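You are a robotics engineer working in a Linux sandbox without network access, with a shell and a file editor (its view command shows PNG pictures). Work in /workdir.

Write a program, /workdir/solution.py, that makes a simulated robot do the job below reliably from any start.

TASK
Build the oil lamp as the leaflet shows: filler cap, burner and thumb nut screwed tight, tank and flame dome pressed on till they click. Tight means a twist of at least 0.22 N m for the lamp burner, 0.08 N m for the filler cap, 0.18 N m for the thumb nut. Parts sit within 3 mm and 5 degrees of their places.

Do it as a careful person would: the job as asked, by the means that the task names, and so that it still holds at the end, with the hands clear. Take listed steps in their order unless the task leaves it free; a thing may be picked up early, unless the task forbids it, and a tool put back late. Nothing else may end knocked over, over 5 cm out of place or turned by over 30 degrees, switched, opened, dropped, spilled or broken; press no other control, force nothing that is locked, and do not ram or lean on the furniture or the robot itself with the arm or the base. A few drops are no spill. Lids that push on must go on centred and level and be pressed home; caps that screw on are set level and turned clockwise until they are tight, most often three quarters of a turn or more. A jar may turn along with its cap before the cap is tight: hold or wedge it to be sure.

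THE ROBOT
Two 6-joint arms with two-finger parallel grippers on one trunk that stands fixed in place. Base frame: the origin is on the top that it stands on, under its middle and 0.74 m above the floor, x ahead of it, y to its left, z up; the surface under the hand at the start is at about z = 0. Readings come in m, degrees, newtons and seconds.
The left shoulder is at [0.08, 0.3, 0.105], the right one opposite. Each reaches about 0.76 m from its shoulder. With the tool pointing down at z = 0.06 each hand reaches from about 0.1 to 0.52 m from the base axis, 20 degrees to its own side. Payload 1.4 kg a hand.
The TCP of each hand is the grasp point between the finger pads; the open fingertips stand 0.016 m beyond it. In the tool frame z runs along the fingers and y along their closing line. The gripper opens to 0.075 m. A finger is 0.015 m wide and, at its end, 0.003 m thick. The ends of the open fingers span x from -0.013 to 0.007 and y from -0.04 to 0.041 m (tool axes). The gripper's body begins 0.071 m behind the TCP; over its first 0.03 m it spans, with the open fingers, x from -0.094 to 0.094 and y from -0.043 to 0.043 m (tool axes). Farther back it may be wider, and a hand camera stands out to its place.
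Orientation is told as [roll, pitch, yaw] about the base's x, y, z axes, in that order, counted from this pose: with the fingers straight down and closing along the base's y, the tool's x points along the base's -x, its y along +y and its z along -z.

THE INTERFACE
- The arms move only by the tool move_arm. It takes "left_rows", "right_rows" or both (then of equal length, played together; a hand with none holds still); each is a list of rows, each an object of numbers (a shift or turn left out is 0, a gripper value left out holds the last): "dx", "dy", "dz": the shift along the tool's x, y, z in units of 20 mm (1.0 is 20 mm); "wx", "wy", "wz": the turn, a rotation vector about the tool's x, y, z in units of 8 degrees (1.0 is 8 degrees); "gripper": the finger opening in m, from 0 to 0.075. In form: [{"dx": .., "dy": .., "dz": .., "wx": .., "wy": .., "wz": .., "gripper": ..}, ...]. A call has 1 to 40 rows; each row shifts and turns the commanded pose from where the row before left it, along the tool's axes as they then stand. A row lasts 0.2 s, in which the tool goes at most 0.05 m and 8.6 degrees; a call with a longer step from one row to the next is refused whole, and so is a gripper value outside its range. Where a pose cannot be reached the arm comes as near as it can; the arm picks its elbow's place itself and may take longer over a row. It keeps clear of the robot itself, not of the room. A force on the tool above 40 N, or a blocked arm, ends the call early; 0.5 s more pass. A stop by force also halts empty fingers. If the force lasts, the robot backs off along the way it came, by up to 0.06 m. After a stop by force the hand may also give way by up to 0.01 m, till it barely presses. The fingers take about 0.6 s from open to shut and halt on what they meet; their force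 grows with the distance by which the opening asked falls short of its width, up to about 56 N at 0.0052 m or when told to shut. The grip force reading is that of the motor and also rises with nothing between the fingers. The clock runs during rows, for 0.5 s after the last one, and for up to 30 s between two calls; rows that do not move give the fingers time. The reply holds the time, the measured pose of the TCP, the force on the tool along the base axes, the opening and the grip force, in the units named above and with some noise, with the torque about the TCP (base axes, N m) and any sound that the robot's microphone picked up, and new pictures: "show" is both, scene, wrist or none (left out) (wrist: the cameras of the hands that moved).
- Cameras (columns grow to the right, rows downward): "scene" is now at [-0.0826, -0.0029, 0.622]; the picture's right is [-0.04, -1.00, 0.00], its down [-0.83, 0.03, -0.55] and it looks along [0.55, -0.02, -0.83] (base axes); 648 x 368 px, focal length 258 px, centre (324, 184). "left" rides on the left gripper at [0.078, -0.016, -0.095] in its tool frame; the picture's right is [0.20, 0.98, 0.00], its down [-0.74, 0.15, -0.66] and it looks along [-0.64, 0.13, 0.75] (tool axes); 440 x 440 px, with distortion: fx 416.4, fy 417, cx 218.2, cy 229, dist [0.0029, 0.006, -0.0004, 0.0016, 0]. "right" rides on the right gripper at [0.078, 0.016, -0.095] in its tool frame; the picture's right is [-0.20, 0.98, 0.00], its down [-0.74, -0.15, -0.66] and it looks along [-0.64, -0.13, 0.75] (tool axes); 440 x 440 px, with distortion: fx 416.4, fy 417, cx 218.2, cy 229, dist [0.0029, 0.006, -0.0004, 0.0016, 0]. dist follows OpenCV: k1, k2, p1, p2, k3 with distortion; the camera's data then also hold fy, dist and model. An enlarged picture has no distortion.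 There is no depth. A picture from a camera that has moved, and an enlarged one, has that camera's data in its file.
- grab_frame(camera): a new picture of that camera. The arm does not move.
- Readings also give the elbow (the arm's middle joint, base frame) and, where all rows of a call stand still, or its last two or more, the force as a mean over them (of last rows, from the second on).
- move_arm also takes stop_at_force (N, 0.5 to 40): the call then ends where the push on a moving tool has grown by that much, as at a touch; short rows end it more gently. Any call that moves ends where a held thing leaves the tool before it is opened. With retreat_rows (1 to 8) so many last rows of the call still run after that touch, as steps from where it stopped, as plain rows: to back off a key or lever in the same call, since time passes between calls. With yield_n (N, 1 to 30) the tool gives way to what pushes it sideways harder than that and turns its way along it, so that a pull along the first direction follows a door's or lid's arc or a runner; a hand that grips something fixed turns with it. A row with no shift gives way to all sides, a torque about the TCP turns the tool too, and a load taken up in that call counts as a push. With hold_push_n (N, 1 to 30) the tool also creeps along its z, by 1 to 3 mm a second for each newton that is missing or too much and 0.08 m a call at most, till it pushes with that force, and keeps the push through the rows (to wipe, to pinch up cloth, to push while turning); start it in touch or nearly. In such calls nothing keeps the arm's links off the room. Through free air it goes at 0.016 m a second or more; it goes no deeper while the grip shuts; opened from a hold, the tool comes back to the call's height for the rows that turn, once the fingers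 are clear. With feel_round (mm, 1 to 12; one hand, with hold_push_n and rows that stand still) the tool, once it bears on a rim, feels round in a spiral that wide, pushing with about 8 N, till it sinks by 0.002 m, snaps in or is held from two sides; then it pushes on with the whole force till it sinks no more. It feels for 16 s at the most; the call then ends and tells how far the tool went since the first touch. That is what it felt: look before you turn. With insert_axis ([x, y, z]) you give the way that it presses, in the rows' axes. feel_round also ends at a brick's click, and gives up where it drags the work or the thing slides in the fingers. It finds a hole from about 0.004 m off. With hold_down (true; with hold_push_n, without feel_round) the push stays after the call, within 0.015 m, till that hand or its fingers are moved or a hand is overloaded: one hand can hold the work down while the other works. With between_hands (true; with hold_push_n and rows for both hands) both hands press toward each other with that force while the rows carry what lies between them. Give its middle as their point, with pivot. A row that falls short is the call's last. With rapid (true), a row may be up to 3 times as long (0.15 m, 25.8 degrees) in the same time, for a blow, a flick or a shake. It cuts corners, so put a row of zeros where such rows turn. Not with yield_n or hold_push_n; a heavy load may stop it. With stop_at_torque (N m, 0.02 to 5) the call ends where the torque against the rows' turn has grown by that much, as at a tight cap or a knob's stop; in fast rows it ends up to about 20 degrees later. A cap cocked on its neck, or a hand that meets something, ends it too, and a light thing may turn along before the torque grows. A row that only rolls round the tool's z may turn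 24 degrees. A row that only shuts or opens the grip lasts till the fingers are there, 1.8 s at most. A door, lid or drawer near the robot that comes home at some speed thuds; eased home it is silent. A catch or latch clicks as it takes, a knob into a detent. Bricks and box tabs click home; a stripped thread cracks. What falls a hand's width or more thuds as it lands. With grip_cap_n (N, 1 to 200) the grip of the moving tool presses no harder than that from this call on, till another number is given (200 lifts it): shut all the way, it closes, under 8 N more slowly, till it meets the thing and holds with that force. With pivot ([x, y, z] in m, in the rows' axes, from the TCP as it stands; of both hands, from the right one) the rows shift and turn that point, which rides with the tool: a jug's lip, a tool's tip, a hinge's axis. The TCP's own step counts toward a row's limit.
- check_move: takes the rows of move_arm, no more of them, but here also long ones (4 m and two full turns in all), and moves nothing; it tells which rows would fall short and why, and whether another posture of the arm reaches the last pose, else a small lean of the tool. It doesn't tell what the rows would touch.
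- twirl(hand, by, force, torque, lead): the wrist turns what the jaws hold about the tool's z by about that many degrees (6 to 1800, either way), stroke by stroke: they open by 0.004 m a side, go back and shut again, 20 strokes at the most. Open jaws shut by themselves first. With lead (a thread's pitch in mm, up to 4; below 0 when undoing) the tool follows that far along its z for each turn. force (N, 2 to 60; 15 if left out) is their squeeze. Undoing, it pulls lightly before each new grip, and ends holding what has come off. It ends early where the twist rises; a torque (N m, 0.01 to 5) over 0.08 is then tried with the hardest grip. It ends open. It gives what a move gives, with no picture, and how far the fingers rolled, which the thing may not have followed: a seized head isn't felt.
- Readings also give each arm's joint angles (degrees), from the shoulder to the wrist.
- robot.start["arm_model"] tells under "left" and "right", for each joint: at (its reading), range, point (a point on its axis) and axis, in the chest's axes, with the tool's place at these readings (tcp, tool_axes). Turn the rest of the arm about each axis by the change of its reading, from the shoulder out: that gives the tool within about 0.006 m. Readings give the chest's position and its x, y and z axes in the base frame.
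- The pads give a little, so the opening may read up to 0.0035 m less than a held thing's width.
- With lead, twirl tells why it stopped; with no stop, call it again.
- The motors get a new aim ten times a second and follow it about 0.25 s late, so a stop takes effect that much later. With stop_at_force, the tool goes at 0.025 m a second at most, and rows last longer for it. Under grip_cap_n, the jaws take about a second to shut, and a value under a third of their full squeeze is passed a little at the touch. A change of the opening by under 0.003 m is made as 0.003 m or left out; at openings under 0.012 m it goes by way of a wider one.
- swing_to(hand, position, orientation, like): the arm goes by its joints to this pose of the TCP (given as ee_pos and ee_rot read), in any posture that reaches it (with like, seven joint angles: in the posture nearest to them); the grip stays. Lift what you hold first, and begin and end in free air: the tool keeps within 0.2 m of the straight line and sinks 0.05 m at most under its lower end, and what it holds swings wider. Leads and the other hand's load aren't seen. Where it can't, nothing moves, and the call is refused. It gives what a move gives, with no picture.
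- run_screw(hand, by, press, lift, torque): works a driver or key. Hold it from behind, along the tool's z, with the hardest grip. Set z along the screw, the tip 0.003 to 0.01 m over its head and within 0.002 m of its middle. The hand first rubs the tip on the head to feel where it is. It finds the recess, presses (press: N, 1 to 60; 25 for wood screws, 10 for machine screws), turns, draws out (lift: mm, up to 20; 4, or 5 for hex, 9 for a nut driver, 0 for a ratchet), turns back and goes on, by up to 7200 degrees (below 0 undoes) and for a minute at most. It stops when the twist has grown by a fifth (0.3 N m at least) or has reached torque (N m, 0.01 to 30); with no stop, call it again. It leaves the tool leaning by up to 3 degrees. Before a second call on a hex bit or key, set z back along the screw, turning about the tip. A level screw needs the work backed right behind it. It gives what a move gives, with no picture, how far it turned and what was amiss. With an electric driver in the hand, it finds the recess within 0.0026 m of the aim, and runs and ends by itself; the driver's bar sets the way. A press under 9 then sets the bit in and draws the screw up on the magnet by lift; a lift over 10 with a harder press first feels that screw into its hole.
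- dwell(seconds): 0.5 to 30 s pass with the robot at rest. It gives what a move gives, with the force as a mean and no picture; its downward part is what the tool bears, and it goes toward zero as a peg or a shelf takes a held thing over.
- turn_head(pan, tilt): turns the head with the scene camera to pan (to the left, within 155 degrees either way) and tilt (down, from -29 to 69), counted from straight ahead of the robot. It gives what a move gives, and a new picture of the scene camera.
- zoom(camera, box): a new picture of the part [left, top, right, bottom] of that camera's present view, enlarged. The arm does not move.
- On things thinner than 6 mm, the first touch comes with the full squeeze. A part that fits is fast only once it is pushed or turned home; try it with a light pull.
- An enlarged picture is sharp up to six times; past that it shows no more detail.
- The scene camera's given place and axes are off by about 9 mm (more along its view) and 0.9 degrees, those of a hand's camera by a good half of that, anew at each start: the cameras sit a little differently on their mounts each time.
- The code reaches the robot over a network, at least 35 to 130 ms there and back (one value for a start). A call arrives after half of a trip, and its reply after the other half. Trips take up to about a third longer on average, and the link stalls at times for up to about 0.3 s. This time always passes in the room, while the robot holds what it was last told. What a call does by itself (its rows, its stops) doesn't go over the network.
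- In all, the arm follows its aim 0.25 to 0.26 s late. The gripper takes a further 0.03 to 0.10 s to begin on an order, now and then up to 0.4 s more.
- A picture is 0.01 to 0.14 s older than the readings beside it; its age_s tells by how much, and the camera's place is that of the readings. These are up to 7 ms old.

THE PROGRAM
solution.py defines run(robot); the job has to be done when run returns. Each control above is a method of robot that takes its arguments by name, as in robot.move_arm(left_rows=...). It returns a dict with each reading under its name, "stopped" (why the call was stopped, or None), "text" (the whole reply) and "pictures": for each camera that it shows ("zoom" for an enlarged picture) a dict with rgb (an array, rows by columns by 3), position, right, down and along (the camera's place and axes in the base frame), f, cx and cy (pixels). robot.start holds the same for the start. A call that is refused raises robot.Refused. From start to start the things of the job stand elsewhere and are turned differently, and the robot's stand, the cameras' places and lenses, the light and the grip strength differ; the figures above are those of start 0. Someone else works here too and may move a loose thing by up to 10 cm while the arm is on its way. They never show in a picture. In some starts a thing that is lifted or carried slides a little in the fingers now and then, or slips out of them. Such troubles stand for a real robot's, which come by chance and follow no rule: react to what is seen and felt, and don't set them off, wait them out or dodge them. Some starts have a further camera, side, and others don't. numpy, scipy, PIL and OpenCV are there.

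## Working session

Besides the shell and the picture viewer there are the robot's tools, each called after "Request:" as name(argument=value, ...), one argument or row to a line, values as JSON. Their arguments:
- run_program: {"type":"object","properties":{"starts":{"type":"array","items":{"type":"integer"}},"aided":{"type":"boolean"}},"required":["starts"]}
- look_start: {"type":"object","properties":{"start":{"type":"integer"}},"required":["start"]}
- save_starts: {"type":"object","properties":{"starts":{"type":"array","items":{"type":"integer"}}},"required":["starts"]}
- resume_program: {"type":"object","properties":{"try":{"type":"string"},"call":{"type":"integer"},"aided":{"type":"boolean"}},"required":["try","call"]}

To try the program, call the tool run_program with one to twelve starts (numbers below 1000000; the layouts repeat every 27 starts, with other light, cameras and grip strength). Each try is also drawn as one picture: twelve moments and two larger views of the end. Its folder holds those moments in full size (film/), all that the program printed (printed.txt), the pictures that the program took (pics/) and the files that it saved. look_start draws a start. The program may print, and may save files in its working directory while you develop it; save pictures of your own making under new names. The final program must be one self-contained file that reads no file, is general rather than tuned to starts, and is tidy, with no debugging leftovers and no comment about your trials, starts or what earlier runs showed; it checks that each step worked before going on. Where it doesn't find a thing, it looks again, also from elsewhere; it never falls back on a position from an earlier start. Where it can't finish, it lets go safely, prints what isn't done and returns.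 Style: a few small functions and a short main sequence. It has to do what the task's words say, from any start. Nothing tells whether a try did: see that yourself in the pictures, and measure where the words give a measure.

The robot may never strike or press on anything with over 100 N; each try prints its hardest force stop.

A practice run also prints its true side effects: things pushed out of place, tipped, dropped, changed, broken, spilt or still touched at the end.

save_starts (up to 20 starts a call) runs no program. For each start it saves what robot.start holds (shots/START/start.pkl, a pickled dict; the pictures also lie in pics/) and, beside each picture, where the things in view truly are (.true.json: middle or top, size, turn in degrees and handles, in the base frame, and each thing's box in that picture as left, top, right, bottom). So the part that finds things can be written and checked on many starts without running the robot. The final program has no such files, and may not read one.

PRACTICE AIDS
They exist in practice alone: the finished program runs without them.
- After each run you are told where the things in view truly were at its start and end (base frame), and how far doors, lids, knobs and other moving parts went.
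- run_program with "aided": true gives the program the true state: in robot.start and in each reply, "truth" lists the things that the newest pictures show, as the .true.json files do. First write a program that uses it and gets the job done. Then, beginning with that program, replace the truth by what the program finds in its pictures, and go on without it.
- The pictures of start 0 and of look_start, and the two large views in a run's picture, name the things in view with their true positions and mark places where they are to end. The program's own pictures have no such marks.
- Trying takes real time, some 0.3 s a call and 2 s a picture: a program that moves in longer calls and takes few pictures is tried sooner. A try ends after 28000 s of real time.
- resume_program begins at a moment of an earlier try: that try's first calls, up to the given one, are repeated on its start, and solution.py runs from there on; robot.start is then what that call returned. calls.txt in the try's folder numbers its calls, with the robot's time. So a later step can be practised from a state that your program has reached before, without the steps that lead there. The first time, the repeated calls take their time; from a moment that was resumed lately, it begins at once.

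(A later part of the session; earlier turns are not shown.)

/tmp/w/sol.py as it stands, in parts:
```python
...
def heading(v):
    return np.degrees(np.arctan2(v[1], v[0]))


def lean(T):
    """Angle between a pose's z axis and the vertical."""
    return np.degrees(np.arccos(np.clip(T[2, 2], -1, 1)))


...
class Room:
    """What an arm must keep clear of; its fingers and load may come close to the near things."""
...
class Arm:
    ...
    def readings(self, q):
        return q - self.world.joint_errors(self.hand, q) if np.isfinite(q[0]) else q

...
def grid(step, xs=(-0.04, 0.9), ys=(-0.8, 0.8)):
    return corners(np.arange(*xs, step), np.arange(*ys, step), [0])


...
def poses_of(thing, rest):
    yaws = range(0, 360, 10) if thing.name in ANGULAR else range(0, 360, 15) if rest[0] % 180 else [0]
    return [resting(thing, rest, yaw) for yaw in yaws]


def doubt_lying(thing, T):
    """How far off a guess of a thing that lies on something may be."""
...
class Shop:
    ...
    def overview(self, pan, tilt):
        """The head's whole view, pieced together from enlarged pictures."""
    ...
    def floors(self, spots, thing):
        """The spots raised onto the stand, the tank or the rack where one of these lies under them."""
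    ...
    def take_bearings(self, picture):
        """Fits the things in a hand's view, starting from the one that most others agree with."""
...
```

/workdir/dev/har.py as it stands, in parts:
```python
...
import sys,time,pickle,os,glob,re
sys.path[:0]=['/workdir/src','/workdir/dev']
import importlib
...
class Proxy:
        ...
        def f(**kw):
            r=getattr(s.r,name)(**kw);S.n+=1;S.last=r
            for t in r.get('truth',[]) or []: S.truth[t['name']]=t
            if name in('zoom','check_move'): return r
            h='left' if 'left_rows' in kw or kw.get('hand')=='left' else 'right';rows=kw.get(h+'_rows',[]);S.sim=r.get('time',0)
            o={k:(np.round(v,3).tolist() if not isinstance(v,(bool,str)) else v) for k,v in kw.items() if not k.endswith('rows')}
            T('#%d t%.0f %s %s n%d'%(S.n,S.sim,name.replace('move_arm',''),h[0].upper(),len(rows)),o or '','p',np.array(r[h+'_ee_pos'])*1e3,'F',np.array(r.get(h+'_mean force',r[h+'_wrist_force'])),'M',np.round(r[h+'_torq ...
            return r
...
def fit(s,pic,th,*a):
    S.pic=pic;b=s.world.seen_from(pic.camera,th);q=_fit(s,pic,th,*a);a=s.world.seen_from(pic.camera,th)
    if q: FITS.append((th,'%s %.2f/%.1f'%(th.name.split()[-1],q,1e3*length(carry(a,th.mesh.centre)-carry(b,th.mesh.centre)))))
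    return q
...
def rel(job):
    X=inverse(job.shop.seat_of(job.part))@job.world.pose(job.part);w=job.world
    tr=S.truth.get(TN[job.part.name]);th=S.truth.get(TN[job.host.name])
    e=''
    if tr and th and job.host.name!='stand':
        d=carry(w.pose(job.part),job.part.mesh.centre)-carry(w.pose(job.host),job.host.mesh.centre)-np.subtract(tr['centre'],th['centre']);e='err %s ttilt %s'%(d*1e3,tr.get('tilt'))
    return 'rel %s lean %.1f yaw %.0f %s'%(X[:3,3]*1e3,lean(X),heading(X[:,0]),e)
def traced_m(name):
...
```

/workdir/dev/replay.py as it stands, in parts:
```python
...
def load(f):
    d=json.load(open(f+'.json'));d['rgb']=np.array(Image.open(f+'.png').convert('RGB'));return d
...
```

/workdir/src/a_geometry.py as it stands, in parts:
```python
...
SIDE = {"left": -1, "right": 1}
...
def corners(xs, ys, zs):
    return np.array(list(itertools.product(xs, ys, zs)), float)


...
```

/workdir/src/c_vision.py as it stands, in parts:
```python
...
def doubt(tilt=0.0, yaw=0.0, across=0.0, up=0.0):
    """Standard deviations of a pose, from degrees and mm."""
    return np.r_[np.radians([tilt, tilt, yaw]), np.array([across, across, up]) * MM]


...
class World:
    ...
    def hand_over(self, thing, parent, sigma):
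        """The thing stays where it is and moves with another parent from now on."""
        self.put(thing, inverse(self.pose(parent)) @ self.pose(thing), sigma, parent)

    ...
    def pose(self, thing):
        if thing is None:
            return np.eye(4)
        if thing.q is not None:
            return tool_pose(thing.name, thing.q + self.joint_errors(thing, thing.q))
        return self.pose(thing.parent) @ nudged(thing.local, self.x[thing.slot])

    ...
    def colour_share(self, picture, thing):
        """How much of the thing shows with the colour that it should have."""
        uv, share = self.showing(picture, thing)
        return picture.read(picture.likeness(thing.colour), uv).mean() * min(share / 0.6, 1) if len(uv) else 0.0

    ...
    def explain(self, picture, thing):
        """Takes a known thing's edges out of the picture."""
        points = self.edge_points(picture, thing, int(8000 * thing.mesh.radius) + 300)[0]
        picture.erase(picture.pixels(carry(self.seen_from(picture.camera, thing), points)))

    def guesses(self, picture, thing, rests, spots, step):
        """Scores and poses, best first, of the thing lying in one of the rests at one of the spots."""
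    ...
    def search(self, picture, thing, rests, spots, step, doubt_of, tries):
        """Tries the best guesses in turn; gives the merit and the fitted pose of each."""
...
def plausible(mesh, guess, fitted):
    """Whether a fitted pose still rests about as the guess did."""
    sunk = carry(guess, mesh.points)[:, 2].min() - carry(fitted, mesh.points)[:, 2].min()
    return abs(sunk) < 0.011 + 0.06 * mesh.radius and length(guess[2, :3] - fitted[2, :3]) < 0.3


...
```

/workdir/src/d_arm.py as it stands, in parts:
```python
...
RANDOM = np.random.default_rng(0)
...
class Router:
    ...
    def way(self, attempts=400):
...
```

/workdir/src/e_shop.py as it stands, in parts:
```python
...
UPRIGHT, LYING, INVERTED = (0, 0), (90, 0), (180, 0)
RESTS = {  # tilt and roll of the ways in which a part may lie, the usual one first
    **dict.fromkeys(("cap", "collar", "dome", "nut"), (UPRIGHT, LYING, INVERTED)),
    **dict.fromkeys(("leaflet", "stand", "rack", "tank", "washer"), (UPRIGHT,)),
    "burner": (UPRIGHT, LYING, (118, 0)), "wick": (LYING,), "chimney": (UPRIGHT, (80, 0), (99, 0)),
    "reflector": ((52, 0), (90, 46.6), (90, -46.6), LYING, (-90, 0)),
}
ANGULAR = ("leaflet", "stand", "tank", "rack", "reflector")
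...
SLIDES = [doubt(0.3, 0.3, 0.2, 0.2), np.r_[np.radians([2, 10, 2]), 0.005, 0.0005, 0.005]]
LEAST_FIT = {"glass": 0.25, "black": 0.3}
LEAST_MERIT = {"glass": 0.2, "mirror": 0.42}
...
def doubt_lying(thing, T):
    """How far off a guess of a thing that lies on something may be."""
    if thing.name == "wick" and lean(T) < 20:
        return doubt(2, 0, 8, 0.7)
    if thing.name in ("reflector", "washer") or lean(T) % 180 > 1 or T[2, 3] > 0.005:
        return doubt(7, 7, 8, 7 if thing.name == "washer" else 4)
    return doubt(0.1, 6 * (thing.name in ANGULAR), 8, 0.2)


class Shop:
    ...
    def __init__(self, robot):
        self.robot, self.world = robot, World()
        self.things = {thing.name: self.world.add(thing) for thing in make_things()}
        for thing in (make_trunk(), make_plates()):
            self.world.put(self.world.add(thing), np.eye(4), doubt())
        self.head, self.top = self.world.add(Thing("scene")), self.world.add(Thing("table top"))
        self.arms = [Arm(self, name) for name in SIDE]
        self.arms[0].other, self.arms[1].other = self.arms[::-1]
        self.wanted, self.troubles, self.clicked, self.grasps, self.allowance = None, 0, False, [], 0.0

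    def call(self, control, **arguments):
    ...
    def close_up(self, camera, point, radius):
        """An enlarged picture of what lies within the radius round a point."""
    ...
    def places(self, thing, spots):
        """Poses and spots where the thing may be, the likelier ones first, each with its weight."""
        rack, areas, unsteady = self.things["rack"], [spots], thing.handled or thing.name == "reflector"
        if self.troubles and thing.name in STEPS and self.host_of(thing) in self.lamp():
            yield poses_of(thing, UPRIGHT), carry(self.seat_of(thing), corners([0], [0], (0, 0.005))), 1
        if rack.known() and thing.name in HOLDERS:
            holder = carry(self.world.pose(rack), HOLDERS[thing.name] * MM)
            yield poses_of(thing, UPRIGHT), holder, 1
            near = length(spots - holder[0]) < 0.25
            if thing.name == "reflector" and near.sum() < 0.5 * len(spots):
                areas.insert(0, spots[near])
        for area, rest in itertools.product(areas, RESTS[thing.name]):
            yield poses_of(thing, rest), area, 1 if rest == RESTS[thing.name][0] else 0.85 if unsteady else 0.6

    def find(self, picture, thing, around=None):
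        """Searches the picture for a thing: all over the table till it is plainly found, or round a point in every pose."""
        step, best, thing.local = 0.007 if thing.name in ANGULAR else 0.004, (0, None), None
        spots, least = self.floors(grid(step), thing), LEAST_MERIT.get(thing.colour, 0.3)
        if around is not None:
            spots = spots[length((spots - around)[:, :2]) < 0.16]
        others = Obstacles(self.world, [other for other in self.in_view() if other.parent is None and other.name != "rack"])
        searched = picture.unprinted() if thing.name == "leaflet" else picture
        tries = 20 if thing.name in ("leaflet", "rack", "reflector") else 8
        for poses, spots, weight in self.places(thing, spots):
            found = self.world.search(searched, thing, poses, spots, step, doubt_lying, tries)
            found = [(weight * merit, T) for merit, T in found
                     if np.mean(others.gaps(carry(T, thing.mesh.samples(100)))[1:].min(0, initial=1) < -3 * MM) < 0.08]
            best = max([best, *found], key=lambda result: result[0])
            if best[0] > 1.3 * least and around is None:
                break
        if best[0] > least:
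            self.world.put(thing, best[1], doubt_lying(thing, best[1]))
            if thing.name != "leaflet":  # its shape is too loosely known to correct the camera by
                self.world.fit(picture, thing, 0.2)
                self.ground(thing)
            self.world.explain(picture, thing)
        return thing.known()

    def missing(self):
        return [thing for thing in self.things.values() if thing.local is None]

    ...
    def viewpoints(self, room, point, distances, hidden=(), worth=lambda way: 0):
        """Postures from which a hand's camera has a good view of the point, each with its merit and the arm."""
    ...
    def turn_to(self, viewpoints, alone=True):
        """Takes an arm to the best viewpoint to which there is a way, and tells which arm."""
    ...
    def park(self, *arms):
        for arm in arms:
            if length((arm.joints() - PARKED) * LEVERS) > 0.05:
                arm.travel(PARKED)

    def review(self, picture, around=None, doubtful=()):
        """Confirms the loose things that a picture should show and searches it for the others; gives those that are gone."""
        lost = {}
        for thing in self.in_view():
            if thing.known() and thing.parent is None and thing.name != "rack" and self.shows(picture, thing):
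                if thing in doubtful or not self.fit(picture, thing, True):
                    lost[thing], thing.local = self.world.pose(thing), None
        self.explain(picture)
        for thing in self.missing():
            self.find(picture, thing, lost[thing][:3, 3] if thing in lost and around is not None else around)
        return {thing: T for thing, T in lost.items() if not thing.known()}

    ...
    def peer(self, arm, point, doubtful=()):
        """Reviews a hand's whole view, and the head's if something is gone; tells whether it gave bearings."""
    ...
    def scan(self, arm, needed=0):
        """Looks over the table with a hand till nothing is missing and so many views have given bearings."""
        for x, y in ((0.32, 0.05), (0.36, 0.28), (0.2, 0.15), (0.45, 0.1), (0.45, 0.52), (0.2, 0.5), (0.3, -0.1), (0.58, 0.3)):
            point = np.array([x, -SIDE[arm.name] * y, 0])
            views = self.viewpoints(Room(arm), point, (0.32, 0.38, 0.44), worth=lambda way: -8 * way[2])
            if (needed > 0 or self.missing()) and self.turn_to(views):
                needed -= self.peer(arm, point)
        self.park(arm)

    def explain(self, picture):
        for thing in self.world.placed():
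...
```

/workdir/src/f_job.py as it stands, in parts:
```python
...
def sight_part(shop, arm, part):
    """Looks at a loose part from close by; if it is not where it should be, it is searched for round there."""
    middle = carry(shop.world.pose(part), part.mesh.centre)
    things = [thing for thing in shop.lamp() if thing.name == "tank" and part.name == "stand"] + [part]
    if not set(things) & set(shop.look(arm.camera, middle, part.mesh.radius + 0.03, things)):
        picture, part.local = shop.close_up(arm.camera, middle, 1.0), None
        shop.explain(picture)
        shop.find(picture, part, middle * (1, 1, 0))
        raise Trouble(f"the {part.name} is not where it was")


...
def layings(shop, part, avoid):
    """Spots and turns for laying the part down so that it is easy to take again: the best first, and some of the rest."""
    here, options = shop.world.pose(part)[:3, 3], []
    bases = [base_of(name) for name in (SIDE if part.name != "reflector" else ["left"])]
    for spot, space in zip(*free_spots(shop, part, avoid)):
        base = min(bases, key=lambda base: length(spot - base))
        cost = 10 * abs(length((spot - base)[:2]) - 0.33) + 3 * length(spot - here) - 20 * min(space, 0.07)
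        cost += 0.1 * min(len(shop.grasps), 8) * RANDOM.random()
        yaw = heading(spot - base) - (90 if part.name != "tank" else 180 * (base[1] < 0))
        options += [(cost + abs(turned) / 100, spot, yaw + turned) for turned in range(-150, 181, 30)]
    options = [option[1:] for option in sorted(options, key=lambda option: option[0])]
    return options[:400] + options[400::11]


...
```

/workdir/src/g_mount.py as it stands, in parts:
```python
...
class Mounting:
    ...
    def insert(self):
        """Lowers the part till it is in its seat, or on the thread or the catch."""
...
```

View /tmp/w/a.png

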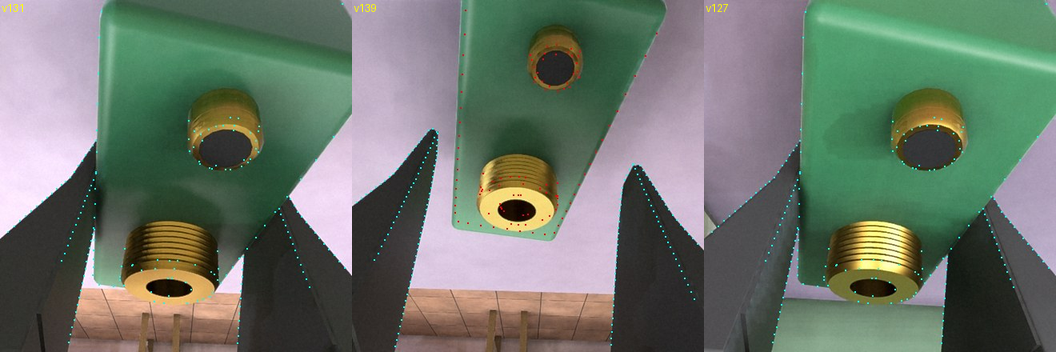

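View /tmp/w/b.png

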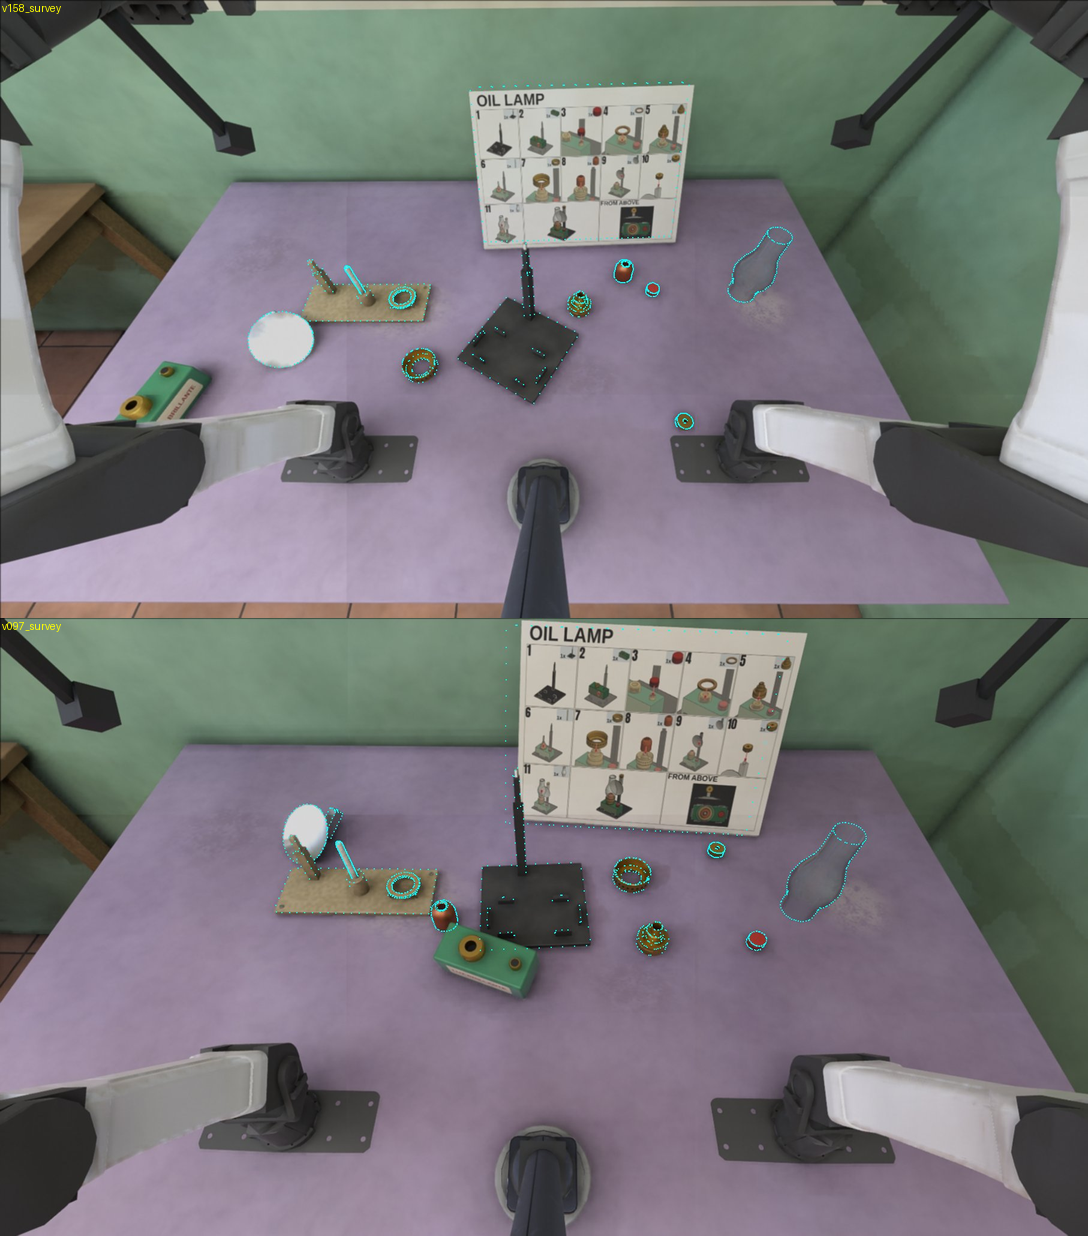

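```bash
cd /workdir && sed -n 150,200p dev/har.py; sed -n '/^class World/,$p' src/c_vision.py
```

```text
    r=shop.robot;shop.robot=None;pickle.dump((shop,dict(S.truth)),open('trouble%03d.pkl'%S.n,'wb'));shop.robot=r
    return _rec(shop)
g_mount.recover=recover
_review=Shop.review
def review(s,pic,*a,**k):
    data=S.data;w=pickle.dumps(s.world) if pic.camera.name!='scene' else None;n=len(FINDS);gone=_review(s,pic,*a,**k)
    if len(FINDS)>n and w:
        T('  #%d review'%S.n,'gone',[t.name for t in gone],report(s,FINDS[n:]))
        Image.fromarray(draw(s.world,pic,[(t,1) for t in s.in_view()],data['rgb'])).save('v%03d_review.jpg'%S.n,quality=88)
        pickle.dump((w,pic.camera.name,data,dict(S.truth)),open('review%03d.pkl'%S.n,'wb'))
    return gone
Shop.review=review;FINDS=[]
_adm=f_job.admitted
def admitted(shop,arm,choice,tool,spare):
    r=_adm(shop,arm,choice,tool,spare);T('  ask',arm.name[0],ch(choice),spare,r);return r
f_job.admitted=admitted
_route=Arm.admits
def admits(s,path):
    r=_route(s,path)
    if not r and sys._getframe(1).f_code.co_name=='route': T('  route refused',s.name,S.last['text'][:200].replace('\n',' | ') if S.last else '')
    return r
Arm.admits=admits
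class World:
    """The things, and a Kalman filter over the errors of their poses and of the arms' joints."""

    def __init__(self):
        self.things = {}
        self.x = np.zeros(0)
        self.P = np.zeros((0, 0))

    def add(self, thing, size=6):
        thing.slot = slice(len(self.x), len(self.x) + size)
        self.x, self.P = np.pad(self.x, (0, size)), np.pad(self.P, (0, size))
        self.things[thing.name] = thing
        return thing

    def add_hand(self, name, q):
        hand = self.add(Thing(name), 18)
        hand.q = q
        self.forget(hand, np.r_[JOINT_OFFSETS, 0.25 * JOINT_GIVE, JOINT_SLACK])
        self.x[hand.slot][6:12] = JOINT_GIVE
        return hand

    def forget(self, thing, sigma):
        self.x[thing.slot], self.P[thing.slot], self.P[:, thing.slot] = 0, 0, 0
        self.loosen(thing, sigma)

    def loosen(self, thing, sigma):
        """Adds doubt; what is held turns about the pads."""
        root = np.diag(sigma)
        if thing.name in STEPS and thing.parent and thing.parent.q is not None:
            root[3:, :3] = -skew(thing.local[:3, 3]) @ root[:3, :3]
        self.P[thing.slot, thing.slot] += root @ root.T

    def put(self, thing, T, sigma, parent=None):
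        """The thing is at T in its parent's frame, give or take sigma."""
        thing.parent, thing.local = parent, T
        self.forget(thing, sigma)

    def hand_over(self, thing, parent, sigma):
        """The thing stays where it is and moves with another parent from now on."""
        self.put(thing, inverse(self.pose(parent)) @ self.pose(thing), sigma, parent)

    def moved(self, hand, q):
        """New readings of an arm: the farther it went, the more its slack has changed."""
        way = np.abs(q - hand.q)
        keep = np.exp(-np.minimum(way, 1) * 0.15 - way.max() / 40)
        slack = np.arange(hand.slot.stop - 6, hand.slot.stop)
        self.x[slack] *= keep
        self.P[slack] *= keep[:, None]
        self.P[:, slack] *= keep
        self.P[slack, slack] += (1 - keep ** 2) * JOINT_SLACK ** 2
        hand.q = q

    def age(self, camera):
        """A little fresh doubt before each picture keeps the filter willing to learn."""
        self.loosen(camera, doubt(0.02, 0.02, 0.04, 0.04))
        if camera.parent:
            self.loosen(camera.parent, np.r_[0.015 * JOINT_OFFSETS, np.zeros(12)])

    def joint_errors(self, hand, q):
        offset, give, slack = self.x[hand.slot].reshape(3, 6)
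        return np.degrees(offset + give * weight_torques(hand.name, q) + slack)

    def placed(self):
        return [thing for thing in self.things.values() if thing.local is not None and thing.known()]

    def pose(self, thing):
        if thing is None:
            return np.eye(4)
        if thing.q is not None:
            return tool_pose(thing.name, thing.q + self.joint_errors(thing, thing.q))
        return self.pose(thing.parent) @ nudged(thing.local, self.x[thing.slot])

    def seen_from(self, other, thing):
        return inverse(self.pose(other)) @ self.pose(thing)

    def twists(self, thing):
        """How each state turns and shifts the thing, about the base's origin."""
        if thing is None:
            return np.zeros((6, len(self.x)))
        J = self.twists(thing.parent)
        if thing.q is not None:
            _, points, axes = chain(thing.name, thing.q + self.joint_errors(thing, thing.q))
            joints = np.vstack([axes.T, np.cross(points, axes).T])
            J[:, thing.slot] = np.hstack([joints, joints * weight_torques(thing.name, thing.q), joints])
        else:
            R = self.pose(thing.parent)[:3, :3]
            J[:, thing.slot] = np.block([[R, 0 * R], [skew(self.pose(thing)[:3, 3]) @ R, R]])
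        return J

    def relative_twists(self, other, thing):
        """The same relative to another thing, in that one's frame."""
        T = inverse(self.pose(other))
        R = T[:3, :3]
        return np.block([[R, 0 * R], [skew(T[:3, 3]) @ R, R]]) @ (self.twists(thing) - self.twists(other))

    def ground(self, thing, point, height):
        """Takes it that a point of the thing lies at this height, unless its height is already sure."""
        H = np.c_[-skew(point), np.eye(3)][2] @ self.twists(thing)
        variance, noise = H @ self.P @ H, (0.7 * MM) ** 2
        if variance > noise:
            gain = self.P @ H / (variance + noise)
            self.x, self.P = self.x + gain * (height - point[2]), self.P - np.outer(gain, H @ self.P)

    # ------------------------------------------------------------ fitting

    def arms_before(self, camera):
        """Middles (camera frame) and radii of the balls that cover the arms before a camera."""
        balls = np.vstack([arm_balls(hand.name, hand.q + self.joint_errors(hand, hand.q),
                                     hand_balls(hand.name, 0)[2 * len(FINGER_BALLS):])
                           for hand in self.things.values() if hand.q is not None and hand is not camera.parent])
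        at = carry(inverse(self.pose(camera)), balls[:, :3])
        return at[at[:, 2] > 0.02], balls[at[:, 2] > 0.02, 3]

    def in_sight(self, picture, points):
        """Which points (camera frame) are in the picture with nothing known before them."""
        seen = picture.holds(picture.pixels(points), 4) & (points[:, 2] > 0.02)
        for thing in self.placed():
            if thing.mesh and thing.colour != "glass":
                seen[seen] = ~thing.mesh.hides(self.seen_from(picture.camera, thing), points[seen])
        at, radii = self.arms_before(picture.camera)
        before = length(at) < length(points)[:, None]
        return seen & ~np.any(before & (length(np.cross(unit(points)[:, None], at)) < radii), axis=1)

    def edge_points(self, picture, thing, count=400):
        """Visible points on the thing's edges, in its own frame, with their normals in the picture."""
        T = self.seen_from(picture.camera, thing)
        points, normals = edge_points(picture, thing.mesh, T, 8 * count)
        inside = np.flatnonzero(picture.holds(picture.pixels(carry(T, points))))
        inside = inside[::len(inside) // count + 1]
        seen = inside[self.in_sight(picture, carry(T, points[inside]))]
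        return points[seen], normals[seen]

    def slide(self, picture, thing):
        """Coarse match: moves the estimate across the picture to where its edges suit best."""
        points, normals = self.edge_points(picture, thing, 200)
        if len(points) < 12:
            return
        at = carry(self.seen_from(picture.camera, thing), points)
        G = self.relative_twists(picture.camera, thing)
        middle = at.mean(0)
        H = picture.f / middle[2] * np.c_[np.eye(2), -middle[:2] / middle[2]] @ np.c_[-skew(middle), np.eye(3)] @ G
        S = H @ self.P @ H.T + np.eye(2)
        reach = np.minimum(3.5 * np.sqrt(np.diag(S)), 200)
        step = max(1.5, reach.max() / 30)
        shifts = corners(*(np.arange(-(r // step), r // step + 1) * step for r in reach), [0])[:, :2]
        gain = self.P @ H.T @ np.linalg.inv(S)
        twists = shifts @ (G @ gain).T
        uv = picture.pixels(at + np.cross(twists[:, None, :3], at) + twists[:, None, 3:])
        score = match(picture, uv, normals, round(step)) - 0.005 * np.sum(shifts @ np.linalg.inv(S) * shifts, axis=1)
        self.x = self.x + gain @ shifts[np.argmax(score)]

    def refine(self, picture, thing, prior, widths):
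        """Pulls the thing's edges onto the picture's, with ever less tolerance; gives their support."""
        points, normals = self.edge_points(picture, thing)
        if len(points) < 25:
            return None
        at = carry(self.seen_from(picture.camera, thing), points)
        start = picture.pixels(at)
        noise = np.hypot(0.7, 0.2 * MM * picture.f / at[:, 2].mean())
        offsets, strengths = picture.steps(start, normals, int(3 * noise * widths[0]) + 2)
        for width in widths:
            at = carry(self.seen_from(picture.camera, thing), points)
            gaps = offsets - np.sum((picture.pixels(at) - start) * normals, axis=1)[:, None]
            near = strengths * np.exp(-0.5 * (gaps / (noise * width)) ** 2)
            gap, support = np.take_along_axis(gaps, near.argmax(1)[:, None], 1)[:, 0], near.max(1)
            pull = picture.f / at[:, 2:] * np.c_[normals, -np.sum(normals * at[:, :2], axis=1) / at[:, 2]]
            A = np.c_[np.cross(at, pull), pull]
            weights = support / (support + 0.2) * min(1, 40 / len(points)) / (noise ** 2 * max(width, 1))
            swelling = pull @ unit(at.mean(0))
            swelling *= EDGE_BIAS * picture.f / at[:, 2].mean() / (np.median(np.abs(swelling)) + 1e-9)
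            weighted = A.T * weights - np.outer(A.T @ (weights * swelling), weights * swelling) / (1 + weights @ swelling ** 2)
            G, information = self.relative_twists(picture.camera, thing), weighted @ A
            gain = self.P @ G.T @ np.linalg.inv(np.eye(6) + information @ G @ self.P @ G.T)
            self.x = prior + gain @ weighted @ (gap + A @ G @ (self.x - prior))
        return support.mean(), self.P - gain @ information @ G @ self.P

    def fit(self, picture, thing, least=0.45, wide=6.0):
        """Fits the thing to the picture and keeps the result if it is good; gives its quality."""
        prior, middle = self.x, carry(self.seen_from(picture.camera, thing), thing.mesh.centre)
        if not picture.holds(picture.pixels(middle), -picture.f * thing.mesh.radius / max(middle[2], 0.02)):
            return 0.0
        self.slide(picture, thing)
        for widths in ([wide, wide, 0.7 * wide, 0.5 * wide], [0.5 * wide, 2, 2, 1.5], [1.5, 1, 1, 1]):
            result = self.refine(picture, thing, prior, widths)
            if result is None:
                self.x = prior
                return 0.0
        quality, P = result
        change = self.x - prior
        surprise = change @ np.linalg.pinv(self.P, 1e-10, hermitian=True) @ change
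        if quality < least or surprise > 40:
            self.x = prior
            return 0.0
        self.P = (P + P.T) / 2
        return quality

    def refit(self, picture, thing, least, loose, doubts, possible):
        """Fits a thing that may have moved with the loose one by one of these doubts: the farther, the better it must fit."""
        saved, best, pose = (self.x, self.P), (0.0, self.x, self.P), self.pose(thing)
        for sigma in doubts:
            self.x, self.P = saved[0], saved[1].copy()
            self.loosen(loose, sigma)
            quality = self.fit(picture, thing, least)
            if quality > (1.1 + 25 * apart(thing.mesh, pose, self.pose(thing))) * best[0] and possible(thing):
                best, pose = (quality, self.x, self.P), self.pose(thing)
        quality, self.x, self.P = best
        return quality

    def respin(self, picture, thing):
        """The reflector's dish looks alike at every turn: takes the turn at which the sleeve shows best, and tells how well."""
        start, sleeve, options = self.seen_from(thing.parent, thing), Mesh(*SLEEVE), []
        self.x = self.x.copy()
        self.x[thing.slot] = 0
        for angle in range(-60, 61, 5):
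            thing.local = start @ DISH @ turn(2, angle) @ inverse(DISH)
            T = self.seen_from(picture.camera, thing)
            points, normals = edge_points(picture, sleeve, T, 150)
            seen = self.in_sight(picture, carry(T, points))
            suits = match(picture, picture.pixels(carry(T, points[seen])), normals[seen], 1.5) if seen.any() else 0
            options.append((np.sqrt(seen.mean()) * (suits - 0.1) - 0.02 * bool(angle) - abs(angle) / 1500, angle, thing.local))
        score, angle, thing.local = max(options, key=lambda option: option[0])
        if angle:
            self.loosen(thing, doubt(3, 3, 1, 1))
            self.fit(picture, thing, 0.2)
        return score

    # ------------------------------------------------------------ searching

    def showing(self, picture, thing):
        """Pixels that show the thing, and which share they are of all that it turns to the camera."""
        T = self.seen_from(picture.camera, thing)
        points = carry(T, thing.mesh.samples(150, inverse(T)[:3, 3]))
        seen = self.in_sight(picture, points)
        return picture.pixels(points[seen]), seen.sum() / max(np.sum(~thing.mesh.hides(T, points)), 1)

    def colour_share(self, picture, thing):
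        """How much of the thing shows with the colour that it should have."""
        uv, share = self.showing(picture, thing)
        return picture.read(picture.likeness(thing.colour), uv).mean() * min(share / 0.6, 1) if len(uv) else 0.0

    def covered(self, picture):
        """Mask of the pixels that show the arms or a known thing on which nothing lies."""
        mask = np.zeros(picture.rgb.shape[:2], np.uint8)
        for at, radius in zip(*self.arms_before(picture.camera)):
            cv2.circle(mask, picture.pixels(at).astype(int).tolist(), int(picture.f * radius * length(at) / at[2] ** 2), 1, -1)
        for thing in self.placed():
            if thing.mesh and thing.name != "rack":
                points = carry(self.seen_from(picture.camera, thing), thing.mesh.points)
                for face in thing.mesh.faces[np.all(points[thing.mesh.faces, 2] > 0.02, axis=1)]:
                    cv2.fillConvexPoly(mask, picture.pixels(points[face]).astype(np.int32), 1)
        return cv2.dilate(mask, np.ones((7, 7), np.uint8))

    def explain(self, picture, thing):
        """Takes a known thing's edges out of the picture."""
        points = self.edge_points(picture, thing, int(8000 * thing.mesh.radius) + 300)[0]
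        picture.erase(picture.pixels(carry(self.seen_from(picture.camera, thing), points)))

    def guesses(self, picture, thing, rests, spots, step):
        """Scores and poses, best first, of the thing lying in one of the rests at one of the spots."""
        view = inverse(self.pose(picture.camera))
        mesh, likeness, fresh = thing.mesh, picture.likeness(thing.colour), 1 - np.float32(0.6) * self.covered(picture)
        middles = carry(view, spots + carry(rests[0], mesh.centre))
        if not len(spots) or middles[:, 2].max() < 0.03:
            return []
        scale = picture.f / np.median(middles[middles[:, 2] > 0.03, 2])
        nearby = cv2.blur(likeness, (int(1.2 * mesh.radius * scale) + 1,) * 2)
        spots = spots[(picture.read(nearby, picture.pixels(middles)) > 0.06) & (middles[:, 2] > 0.03)]
        cell = np.unique(spots // (0.16 * picture.f / scale), axis=0, return_inverse=True)[1].ravel()
        found = []
        for group, rest in itertools.product([spots[cell == c] for c in np.unique(cell)], rests):
            T = view @ shift(*group.mean(0)) @ rest
            eye, moves = inverse(T)[:3, 3], (group - group.mean(0))[:, None] @ view[:3, :3].T
            inside = carry(T, mesh.samples(40, eye))
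            inside = inside[~mesh.hides(T, inside)]
            colour = picture.read(likeness, picture.pixels(inside + moves)).sum(1) / max(len(inside), 1)
            good = np.flatnonzero(colour > max(0.12, 0.5 * colour.max()))
            if len(good):
                points, normals = edge_points(picture, mesh, T, 120)
                seen = ~mesh.hides(T, carry(T, points))
                uv = picture.pixels(carry(T, points[seen]) + moves[good])
                score = match(picture, uv, normals[seen], int(np.ceil(0.7 * step * scale))) + 0.3 * colour[good]
                score *= picture.read(fresh, uv).mean(1)
                found.append((score.max(), shift(*group[good[score.argmax()]]) @ rest))
        return sorted(found, key=lambda guess: -guess[0])

    def search(self, picture, thing, rests, spots, step, doubt_of, tries):
        """Tries the best guesses in turn; gives the merit and the fitted pose of each."""
        saved = self.x.copy(), self.P.copy(), thing.parent, thing.local
        tried, results, spacing = [], [], (0.12 if thing.name == "rack" else 0.3) * thing.mesh.radius
        for _, T in self.guesses(picture, thing, rests, spots, step):
            if len(tried) < tries and all(apart(thing.mesh, T, other) > spacing for other in tried):
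                tried.append(T)
                self.put(thing, T, doubt_of(thing, T))
                quality = self.fit(picture, thing, 0.2)
                if quality > 0.35 and thing.name == "reflector":
                    quality += self.respin(picture, thing)
                if quality and plausible(thing.mesh, T, self.pose(thing)):
                    results.append((quality * (0.4 + 0.6 * self.colour_share(picture, thing)), self.pose(thing)))
                self.x, self.P, thing.parent, thing.local = saved[0].copy(), saved[1].copy(), *saved[2:]
        return sorted(results, key=lambda result: -result[0])


def apart(mesh, A, B):
    """How far the mesh's points lie apart in two poses, on average."""
    return length(carry(A, mesh.points[::7]) - carry(B, mesh.points[::7])).mean()


def plausible(mesh, guess, fitted):
    """Whether a fitted pose still rests about as the guess did."""
    sunk = carry(guess, mesh.points)[:, 2].min() - carry(fitted, mesh.points)[:, 2].min()
    return abs(sunk) < 0.011 + 0.06 * mesh.radius and length(guess[2, :3] - fitted[2, :3]) < 0.3


def edge_points(picture, mesh, T, count):
    """Points on the edges of a mesh posed at T before the camera, and their normals in the picture."""
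    edges, fractions = mesh.outline(inverse(T)[:3, 3], count)
    a, b = mesh.points[mesh.edges[edges].T]
    along = unit(picture.pixels(carry(T, b)) - picture.pixels(carry(T, a)))
    return a + fractions[:, None] * (b - a), along[:, ::-1] * (1, -1)


def match(picture, uv, normals, blur):
    """How well edges with these normals suit the picture, for each set of pixel places."""
    nx, ny = normals.T
    return np.mean(np.minimum(np.sum(picture.read(picture.grain(blur), uv) * np.c_[nx * nx - ny * ny, 2 * nx * ny],
                                     axis=-1), 0.8), axis=-1)
```

```bash
cd /workdir && cat dev/replay.py | head -60; ls runs/033_start68/pics | sed -n 1,12p; ls runs/033_start68/trouble*
```

```text
"""the first head overview of a run, served again from its pictures"""
from har import *
import json
def load(f):
    d=json.load(open(f+'.json'));d['rgb']=np.array(Image.open(f+'.png').convert('RGB'));return d
def replay(run,k=0):
    files=sorted(f[:-4] for f in glob.glob('/workdir/runs/%s/pics/*.png'%run));files.sort(key=lambda f:int(f.split('/')[-1].split('_')[0]))
    i=[j for j,f in enumerate(files) if f.endswith('scene')][1+k];it=iter(files[i:])
    p=pickle.load(open('/workdir/shots/0/start.pkl','rb'))
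    class R:
        start=p
        zoom=lambda **k:{'pictures':{'zoom':load(next(it))}}
    shop=Shop(R);shop.call=lambda *a,**k:{'pictures':{'scene':load(next(it))}}
    for a in shop.arms: a.hand.q=PARKED.copy()
    shop.park=lambda *a:None
    return shop
000_left.json
000_left.png
000_right.json
000_right.png
000_scene.json
000_scene.png
002_zoom.json
002_zoom.png
004_zoom.json
004_zoom.png
008_zoom.json
008_zoom.png
runs/033_start68/trouble079.pkl
runs/033_start68/trouble1056.pkl
runs/033_start68/trouble1135.pkl
runs/033_start68/trouble1216.pkl
runs/033_start68/trouble122.pkl
runs/033_start68/trouble1293.pkl
runs/033_start68/trouble1374.pkl
runs/033_start68/trouble1454.pkl
runs/033_start68/trouble241.pkl
runs/033_start68/trouble331.pkl
runs/033_start68/trouble410.pkl
runs/033_start68/trouble500.pkl
runs/033_start68/trouble576.pkl
runs/033_start68/trouble655.pkl
runs/033_start68/trouble736.pkl
runs/033_start68/trouble814.pkl
runs/033_start68/trouble896.pkl
runs/033_start68/trouble974.pkl
```

```bash
cd /workdir && cat > dev/resurvey.py <<'E'
"""a recorded survey served again: resurvey(run, trouble_n) -> shop, picture (after bearings)"""
from replay import *
def resurvey(run,n):
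    shop,_=pickle.load(open('/workdir/runs/%s/trouble%03d.pkl'%(run,n),'rb'))
    files=sorted((f[:-4] for f in glob.glob('/workdir/runs/%s/pics/*.png'%run)),key=lambda f:int(f.split('/')[-1].split('_')[0]))
    i=next(j for j,f in enumerate(files) if f.endswith('scene') and int(f.split('/')[-1].split('_')[0])>=n);it=iter(files[i:])
    class R: zoom=lambda **k:{'pictures':{'zoom':load(next(it))}}
    shop.robot=R;shop.call=lambda *a,**k:{'pictures':{'scene':load(next(it))}}
    for a in shop.arms:
        a.hand.q=a.readings(PARKED.copy())
        if a.load: shop.world.hand_over(a.load,None,doubt(5,5,3,3));a.load.local=None;a.load=None
    shop.park=lambda *a:None
    pic=shop.overview(0,55);shop.take_bearings(pic)
    return shop,pic
E
cd /tmp/w && cat > t70.py <<'E'
import sys; sys.path.insert(0,'/workdir/dev')
from resurvey import *
shop,pic=resurvey(sys.argv[1],int(sys.argv[2]));w=shop.world;th=shop.things[sys.argv[3]]
th.local=None;shop.explain(pic)
step=0.007 if th.name in ANGULAR else 0.004
g=w.guesses(pic,th,poses_of(th,UPRIGHT),shop.floors(grid(step),th),step)
for s,Tt in g[:8]:
    x,P=w.x.copy(),w.P.copy()
    for d in (doubt_lying(th,Tt),doubt(7,7,8,4)):
        w.put(th,Tt,d);q=w.fit(pic,th,0.1);p=w.pose(th)
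        print('%.2f'%s,Tt[:3,3]*1e3,'%.0f'%heading(Tt[:,0]),'q %.2f col %.2f'%(q,w.colour_share(pic,th)),p[:3,3]*1e3,'lean %.1f'%lean(p),plausible(th.mesh,Tt,p));w.x,w.P=x.copy(),P.copy()
E
OMP_NUM_THREADS=1 python3 t70.py 033_start68 79 tank; OMP_NUM_THREADS=1 python3 t70.py 033_start68 241 tank;  OMP_NUM_THREADS=1 python3 t70.py 033_start61 140 tank
```

```text
0.79 [275.  75.   0.] -110 q 0.28 col 0.61 [281.4  72.5   0. ] lean 0.0 True
0.79 [275.  75.   0.] -110 q 0.46 col 0.58 [280.9  71.3   3.6] lean 6.4 True
0.69 [282.  75.   0.] -120 q 0.29 col 0.61 [281.3  72.1   0. ] lean 0.0 True
0.69 [282.  75.   0.] -120 q 0.71 col 0.61 [288.   69.1   2.8] lean 12.8 True
0.62 [275.  75.   0.] -100 q 0.22 col 0.56 [280.8  74.    0. ] lean 0.0 True
0.62 [275.  75.   0.] -100 q 0.31 col 0.56 [279.3  72.3   2. ] lean 2.5 True
0.49 [275.  75.   0.] -130 q 0.23 col 0.54 [273.5  77.1   0. ] lean 0.0 True
0.49 [275.  75.   0.] -130 q 0.22 col 0.58 [275.8  76.6   0.6] lean 2.9 True
0.49 [268.  47.   0.] 70 q 0.18 col 0.51 [273.2  47.8   0. ] lean 0.0 True
0.49 [268.  47.   0.] 70 q 0.13 col 0.49 [275.4  49.7   1.3] lean 11.8 True
0.48 [282.  75.   0.] -90 q 0.24 col 0.61 [282.6  73.8   0. ] lean 0.0 True
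0.48 [282.  75.   0.] -90 q 0.24 col 0.58 [284.1  73.1   1.1] lean 2.5 True
0.47 [268.  47.   0.] 60 q 0.13 col 0.45 [267.4  50.4   0. ] lean 0.0 True
0.47 [268.  47.   0.] 60 q 0.26 col 0.53 [279.2  47.3   0. ] lean 11.8 True
0.44 [282.  75.   0.] -80 q 0.20 col 0.58 [286.1  74.    0. ] lean 0.0 True
0.44 [282.  75.   0.] -80 q 0.21 col 0.57 [285.7  71.5   1.6] lean 2.1 True
0.73 [226.  96.   0.] -120 q 0.30 col 0.56 [224.3  92.    0. ] lean 0.0 True
0.73 [226.  96.   0.] -120 q 0.54 col 0.68 [235.1  84.6   4. ] lean 13.4 True
0.63 [219.  96.   0.] -110 q 0.26 col 0.56 [224.7  91.9   0. ] lean 0.0 True
0.63 [219.  96.   0.] -110 q 0.38 col 0.61 [228.7  87.7   3.8] lean 7.1 True
0.56 [226.  89.   0.] -130 q 0.22 col 0.59 [221.4  94.8   0. ] lean 0.0 True
0.56 [226.  89.   0.] -130 q 0.22 col 0.56 [223.8  94.1  -0.2] lean 2.7 True
0.51 [226.  96.   0.] -100 q 0.24 col 0.60 [227.9  91.4   0. ] lean 0.0 True
0.51 [226.  96.   0.] -100 q 0.24 col 0.56 [228.5  89.9   0.4] lean 2.0 True
0.50 [240. 110.   0.] 50 q 0.20 col 0.56 [243.4 118.1   0. ] lean 0.0 True
0.50 [240. 110.   0.] 50 q 0.26 col 0.62 [244.3 107.8   1.1] lean 10.6 True
0.47 [226. 103.   0.] -140 q 0.18 col 0.54 [220.1  96.2  -0. ] lean 0.0 True
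0.47 [226. 103.   0.] -140 q 0.21 col 0.52 [222.5  95.   -0.5] lean 2.3 True
0.47 [240. 117.   0.] 40 q 0.18 col 0.58 [243.5 117.9   0. ] lean 0.0 True
0.47 [240. 117.   0.] 40 q 0.21 col 0.56 [243.8 116.    0.8] lean 1.6 True
0.46 [240. 124.   0.] 40 q 0.18 col 0.58 [243.5 117.9   0. ] lean 0.0 True
0.46 [240. 124.   0.] 40 q 0.18 col 0.56 [243.9 119.5   0.9] lean 1.7 True
0.28 [156. 614.   0.] 150 q 0.00 col 0.07 [156. 614.   0.] lean 0.0 True
0.28 [156. 614.   0.] 150 q 0.00 col 0.07 [156. 614.   0.] lean 0.0 True
0.26 [128. 628.   0.] -10 q 0.00 col 0.05 [128. 628.   0.] lean 0.0 True
0.26 [128. 628.   0.] -10 q 0.00 col 0.05 [128. 628.   0.] lean 0.0 True
0.24 [128. 628.   0.] -20 q 0.00 col 0.07 [128. 628.   0.] lean 0.0 True
0.24 [128. 628.   0.] -20 q 0.00 col 0.07 [128. 628.   0.] lean 0.0 True
0.23 [156. 614.   0.] 160 q 0.00 col 0.08 [156. 614.   0.] lean 0.0 True
0.23 [156. 614.   0.] 160 q 0.00 col 0.08 [156. 614.   0.] lean 0.0 True
0.23 [163. 621.   0.] 120 q 0.00 col 0.01 [163. 621.   0.] lean 0.0 True
0.23 [163. 621.   0.] 120 q 0.00 col 0.01 [163. 621.   0.] lean 0.0 True
0.22 [156. 614.   0.] 140 q 0.00 col 0.05 [156. 614.   0.] lean 0.0 True
0.22 [156. 614.   0.] 140 q 0.00 col 0.05 [156. 614.   0.] lean 0.0 True
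0.21 [163. 621.   0.] 130 q 0.00 col 0.02 [163. 621.   0.] lean 0.0 True
0.21 [163. 621.   0.] 130 q 0.00 col 0.02 [163. 621.   0.] lean 0.0 True
0.20 [156. 607.   0.] -70 q 0.00 col 0.03 [156. 607.   0.] lean 0.0 True
0.20 [156. 607.   0.] -70 q 0.14 col 0.06 [156.1 622.5   3.6] lean 19.5 False
```

```bash
cd /workdir && python3 - <<'E'
import sys; sys.path.insert(0,'dev'); from sub import sub
sub('e_shop.py',
('''        return doubt(7, 7, 8, 7 if thing.name == "washer" else 4)
    return doubt(0.1, 6 * (thing.name in ANGULAR), 8, 0.2)
''','''        return doubt_leaning(thing, T)
    return doubt(0.1, 6 * (thing.name in ANGULAR), 8, 0.2)


def doubt_leaning(thing, T):
    """The same for a thing that may lean on an edge."""
    return doubt(7, 7, 8, 7 if thing.name == "washer" else 4)
'''),
('''        self.wanted, self.troubles, self.clicked, self.grasps, self.allowance = None, 0, False, [], 0.0
''','''        self.wanted, self.troubles, self.clicked, self.allowance = None, 0, False, 0.0
        self.grasps, self.last_seen = [], {}
'''),
('''        """Poses and spots where the thing may be, the likelier ones first, each with its weight."""
''','''        """Poses and spots where the thing may be, the likelier ones first, each with its doubt and its weight."""
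'''),
('''corners([0], [0], (0, 0.005))), 1
''','''corners([0], [0], (0, 0.005))), doubt_lying, 1
'''),
('''            yield poses_of(thing, UPRIGHT), holder, 1
''','''            yield poses_of(thing, UPRIGHT), holder, doubt_lying, 1
'''),
('''            yield poses_of(thing, rest), area, 1 if rest == RESTS[thing.name][0] else 0.85 if unsteady else 0.6
''','''            yield poses_of(thing, rest), area, doubt_lying, 1 if rest == RESTS[thing.name][0] else 0.85 if unsteady else 0.6
        for rest in RESTS[thing.name] if thing.handled else ():
            if rest[0] % 180 == 0 and thing.name != "washer":
                yield poses_of(thing, rest), spots, doubt_leaning, 0.8
'''),
('''        for poses, spots, weight in self.places(thing, spots):
            found = self.world.search(searched, thing, poses, spots, step, doubt_lying, tries)
''','''        for poses, spots, doubt_of, weight in self.places(thing, spots):
            found = self.world.search(searched, thing, poses, spots, step, doubt_of, tries)
'''),
('''    def missing(self):
''','''    def lose(self, thing):
        """Gives up a thing's place, but notes where to look for it."""
        T = self.world.pose(thing)
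        self.last_seen[thing], thing.local = T[:3, 3] * (1, 1, 0), None
        return T

    def missing(self):
'''),
('''                    lost[thing], thing.local = self.world.pose(thing), None
''','''                    lost[thing] = self.lose(thing)
'''),
(('''        for x, y in ((0.32, 0.05), (0.36, 0.28)''','''        self.park(arm)

    def explain'''),
'''        points = [self.last_seen[thing] for thing in self.missing() if thing in self.last_seen]
        for point in [*points, *LOOKOUTS * (1, -SIDE[arm.name], 0)]:
            if needed > 0 or self.missing():
                if self.turn_to(self.viewpoints(Room(arm), point, (0.32, 0.38, 0.44), worth=lambda way: -8 * way[2])):
                    needed -= self.peer(arm, point)
'''),
('''LEAST_FIT =''','''LOOKOUTS = np.array([(0.32, 0.05, 0), (0.36, 0.28, 0), (0.2, 0.15, 0), (0.45, 0.1, 0), (0.45, 0.52, 0), (0.2, 0.5, 0),
                     (0.3, -0.1, 0), (0.58, 0.3, 0)])
LEAST_FIT ='''),
)
sub('f_job.py',
('''        picture, part.local = shop.close_up(arm.camera, middle, 1.0), None
''','''        picture = shop.close_up(arm.camera, middle, 1.0)
        shop.lose(part)
'''),
('''        cost += 0.1 * min(len(shop.grasps), 8) * RANDOM.random()
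''','''        cost += 8 * max(abs(spot[1]) - 0.45, 0) + 0.1 * min(len(shop.grasps), 8) * RANDOM.random()
'''))
E
grep -n 'SIDE =' src/a_geometry.py; sed -n '/^def back_off/,/^def recheck/p' src/g_mount.py
```

```text
103:SIDE = {"left": -1, "right": 1}
def back_off(shop, arm):
    """Frees a hand after a trouble: with its load straight up, or else open and backward."""
    part = arm.load
    arm.relax()
    inside = part and part.name != "stand" and entered(shop, part)
    if part and part.name != "stand" and grips(arm) and not inside:
        away, arm.mishaps = shift(z=0.06) @ arm.pose(), arm.mishaps + 1
    else:
        if part:
            shop.world.hand_over(part, shop.host_of(part) if inside else None, doubt(5, 5, 3, 3))
        arm.load, away = None, arm.pose() @ shift(z=-0.04)
        arm.grip(min(arm.gap + 0.015, OPEN))
    if arm.pose()[2, 3] < 0.3:
        arm.follow(arm.within_reach(away), stop_at_force=15)


def recover(shop):
    """Clears the view and finds out afresh where everything is."""
    for arm in shop.arms:
        back_off(shop, arm)
    shop.survey()


def sight(shop, thing):
    """Makes sure of a loose thing's place, looking from elsewhere if need be."""
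    if thing.known():
        shop.inspect(thing)
    for arm in shop.arms:
        if not thing.known():
            shop.scan(arm)
    if not thing.known():
        raise Trouble(f"the {thing.name} is not to be seen")


def recheck(shop, part):
```

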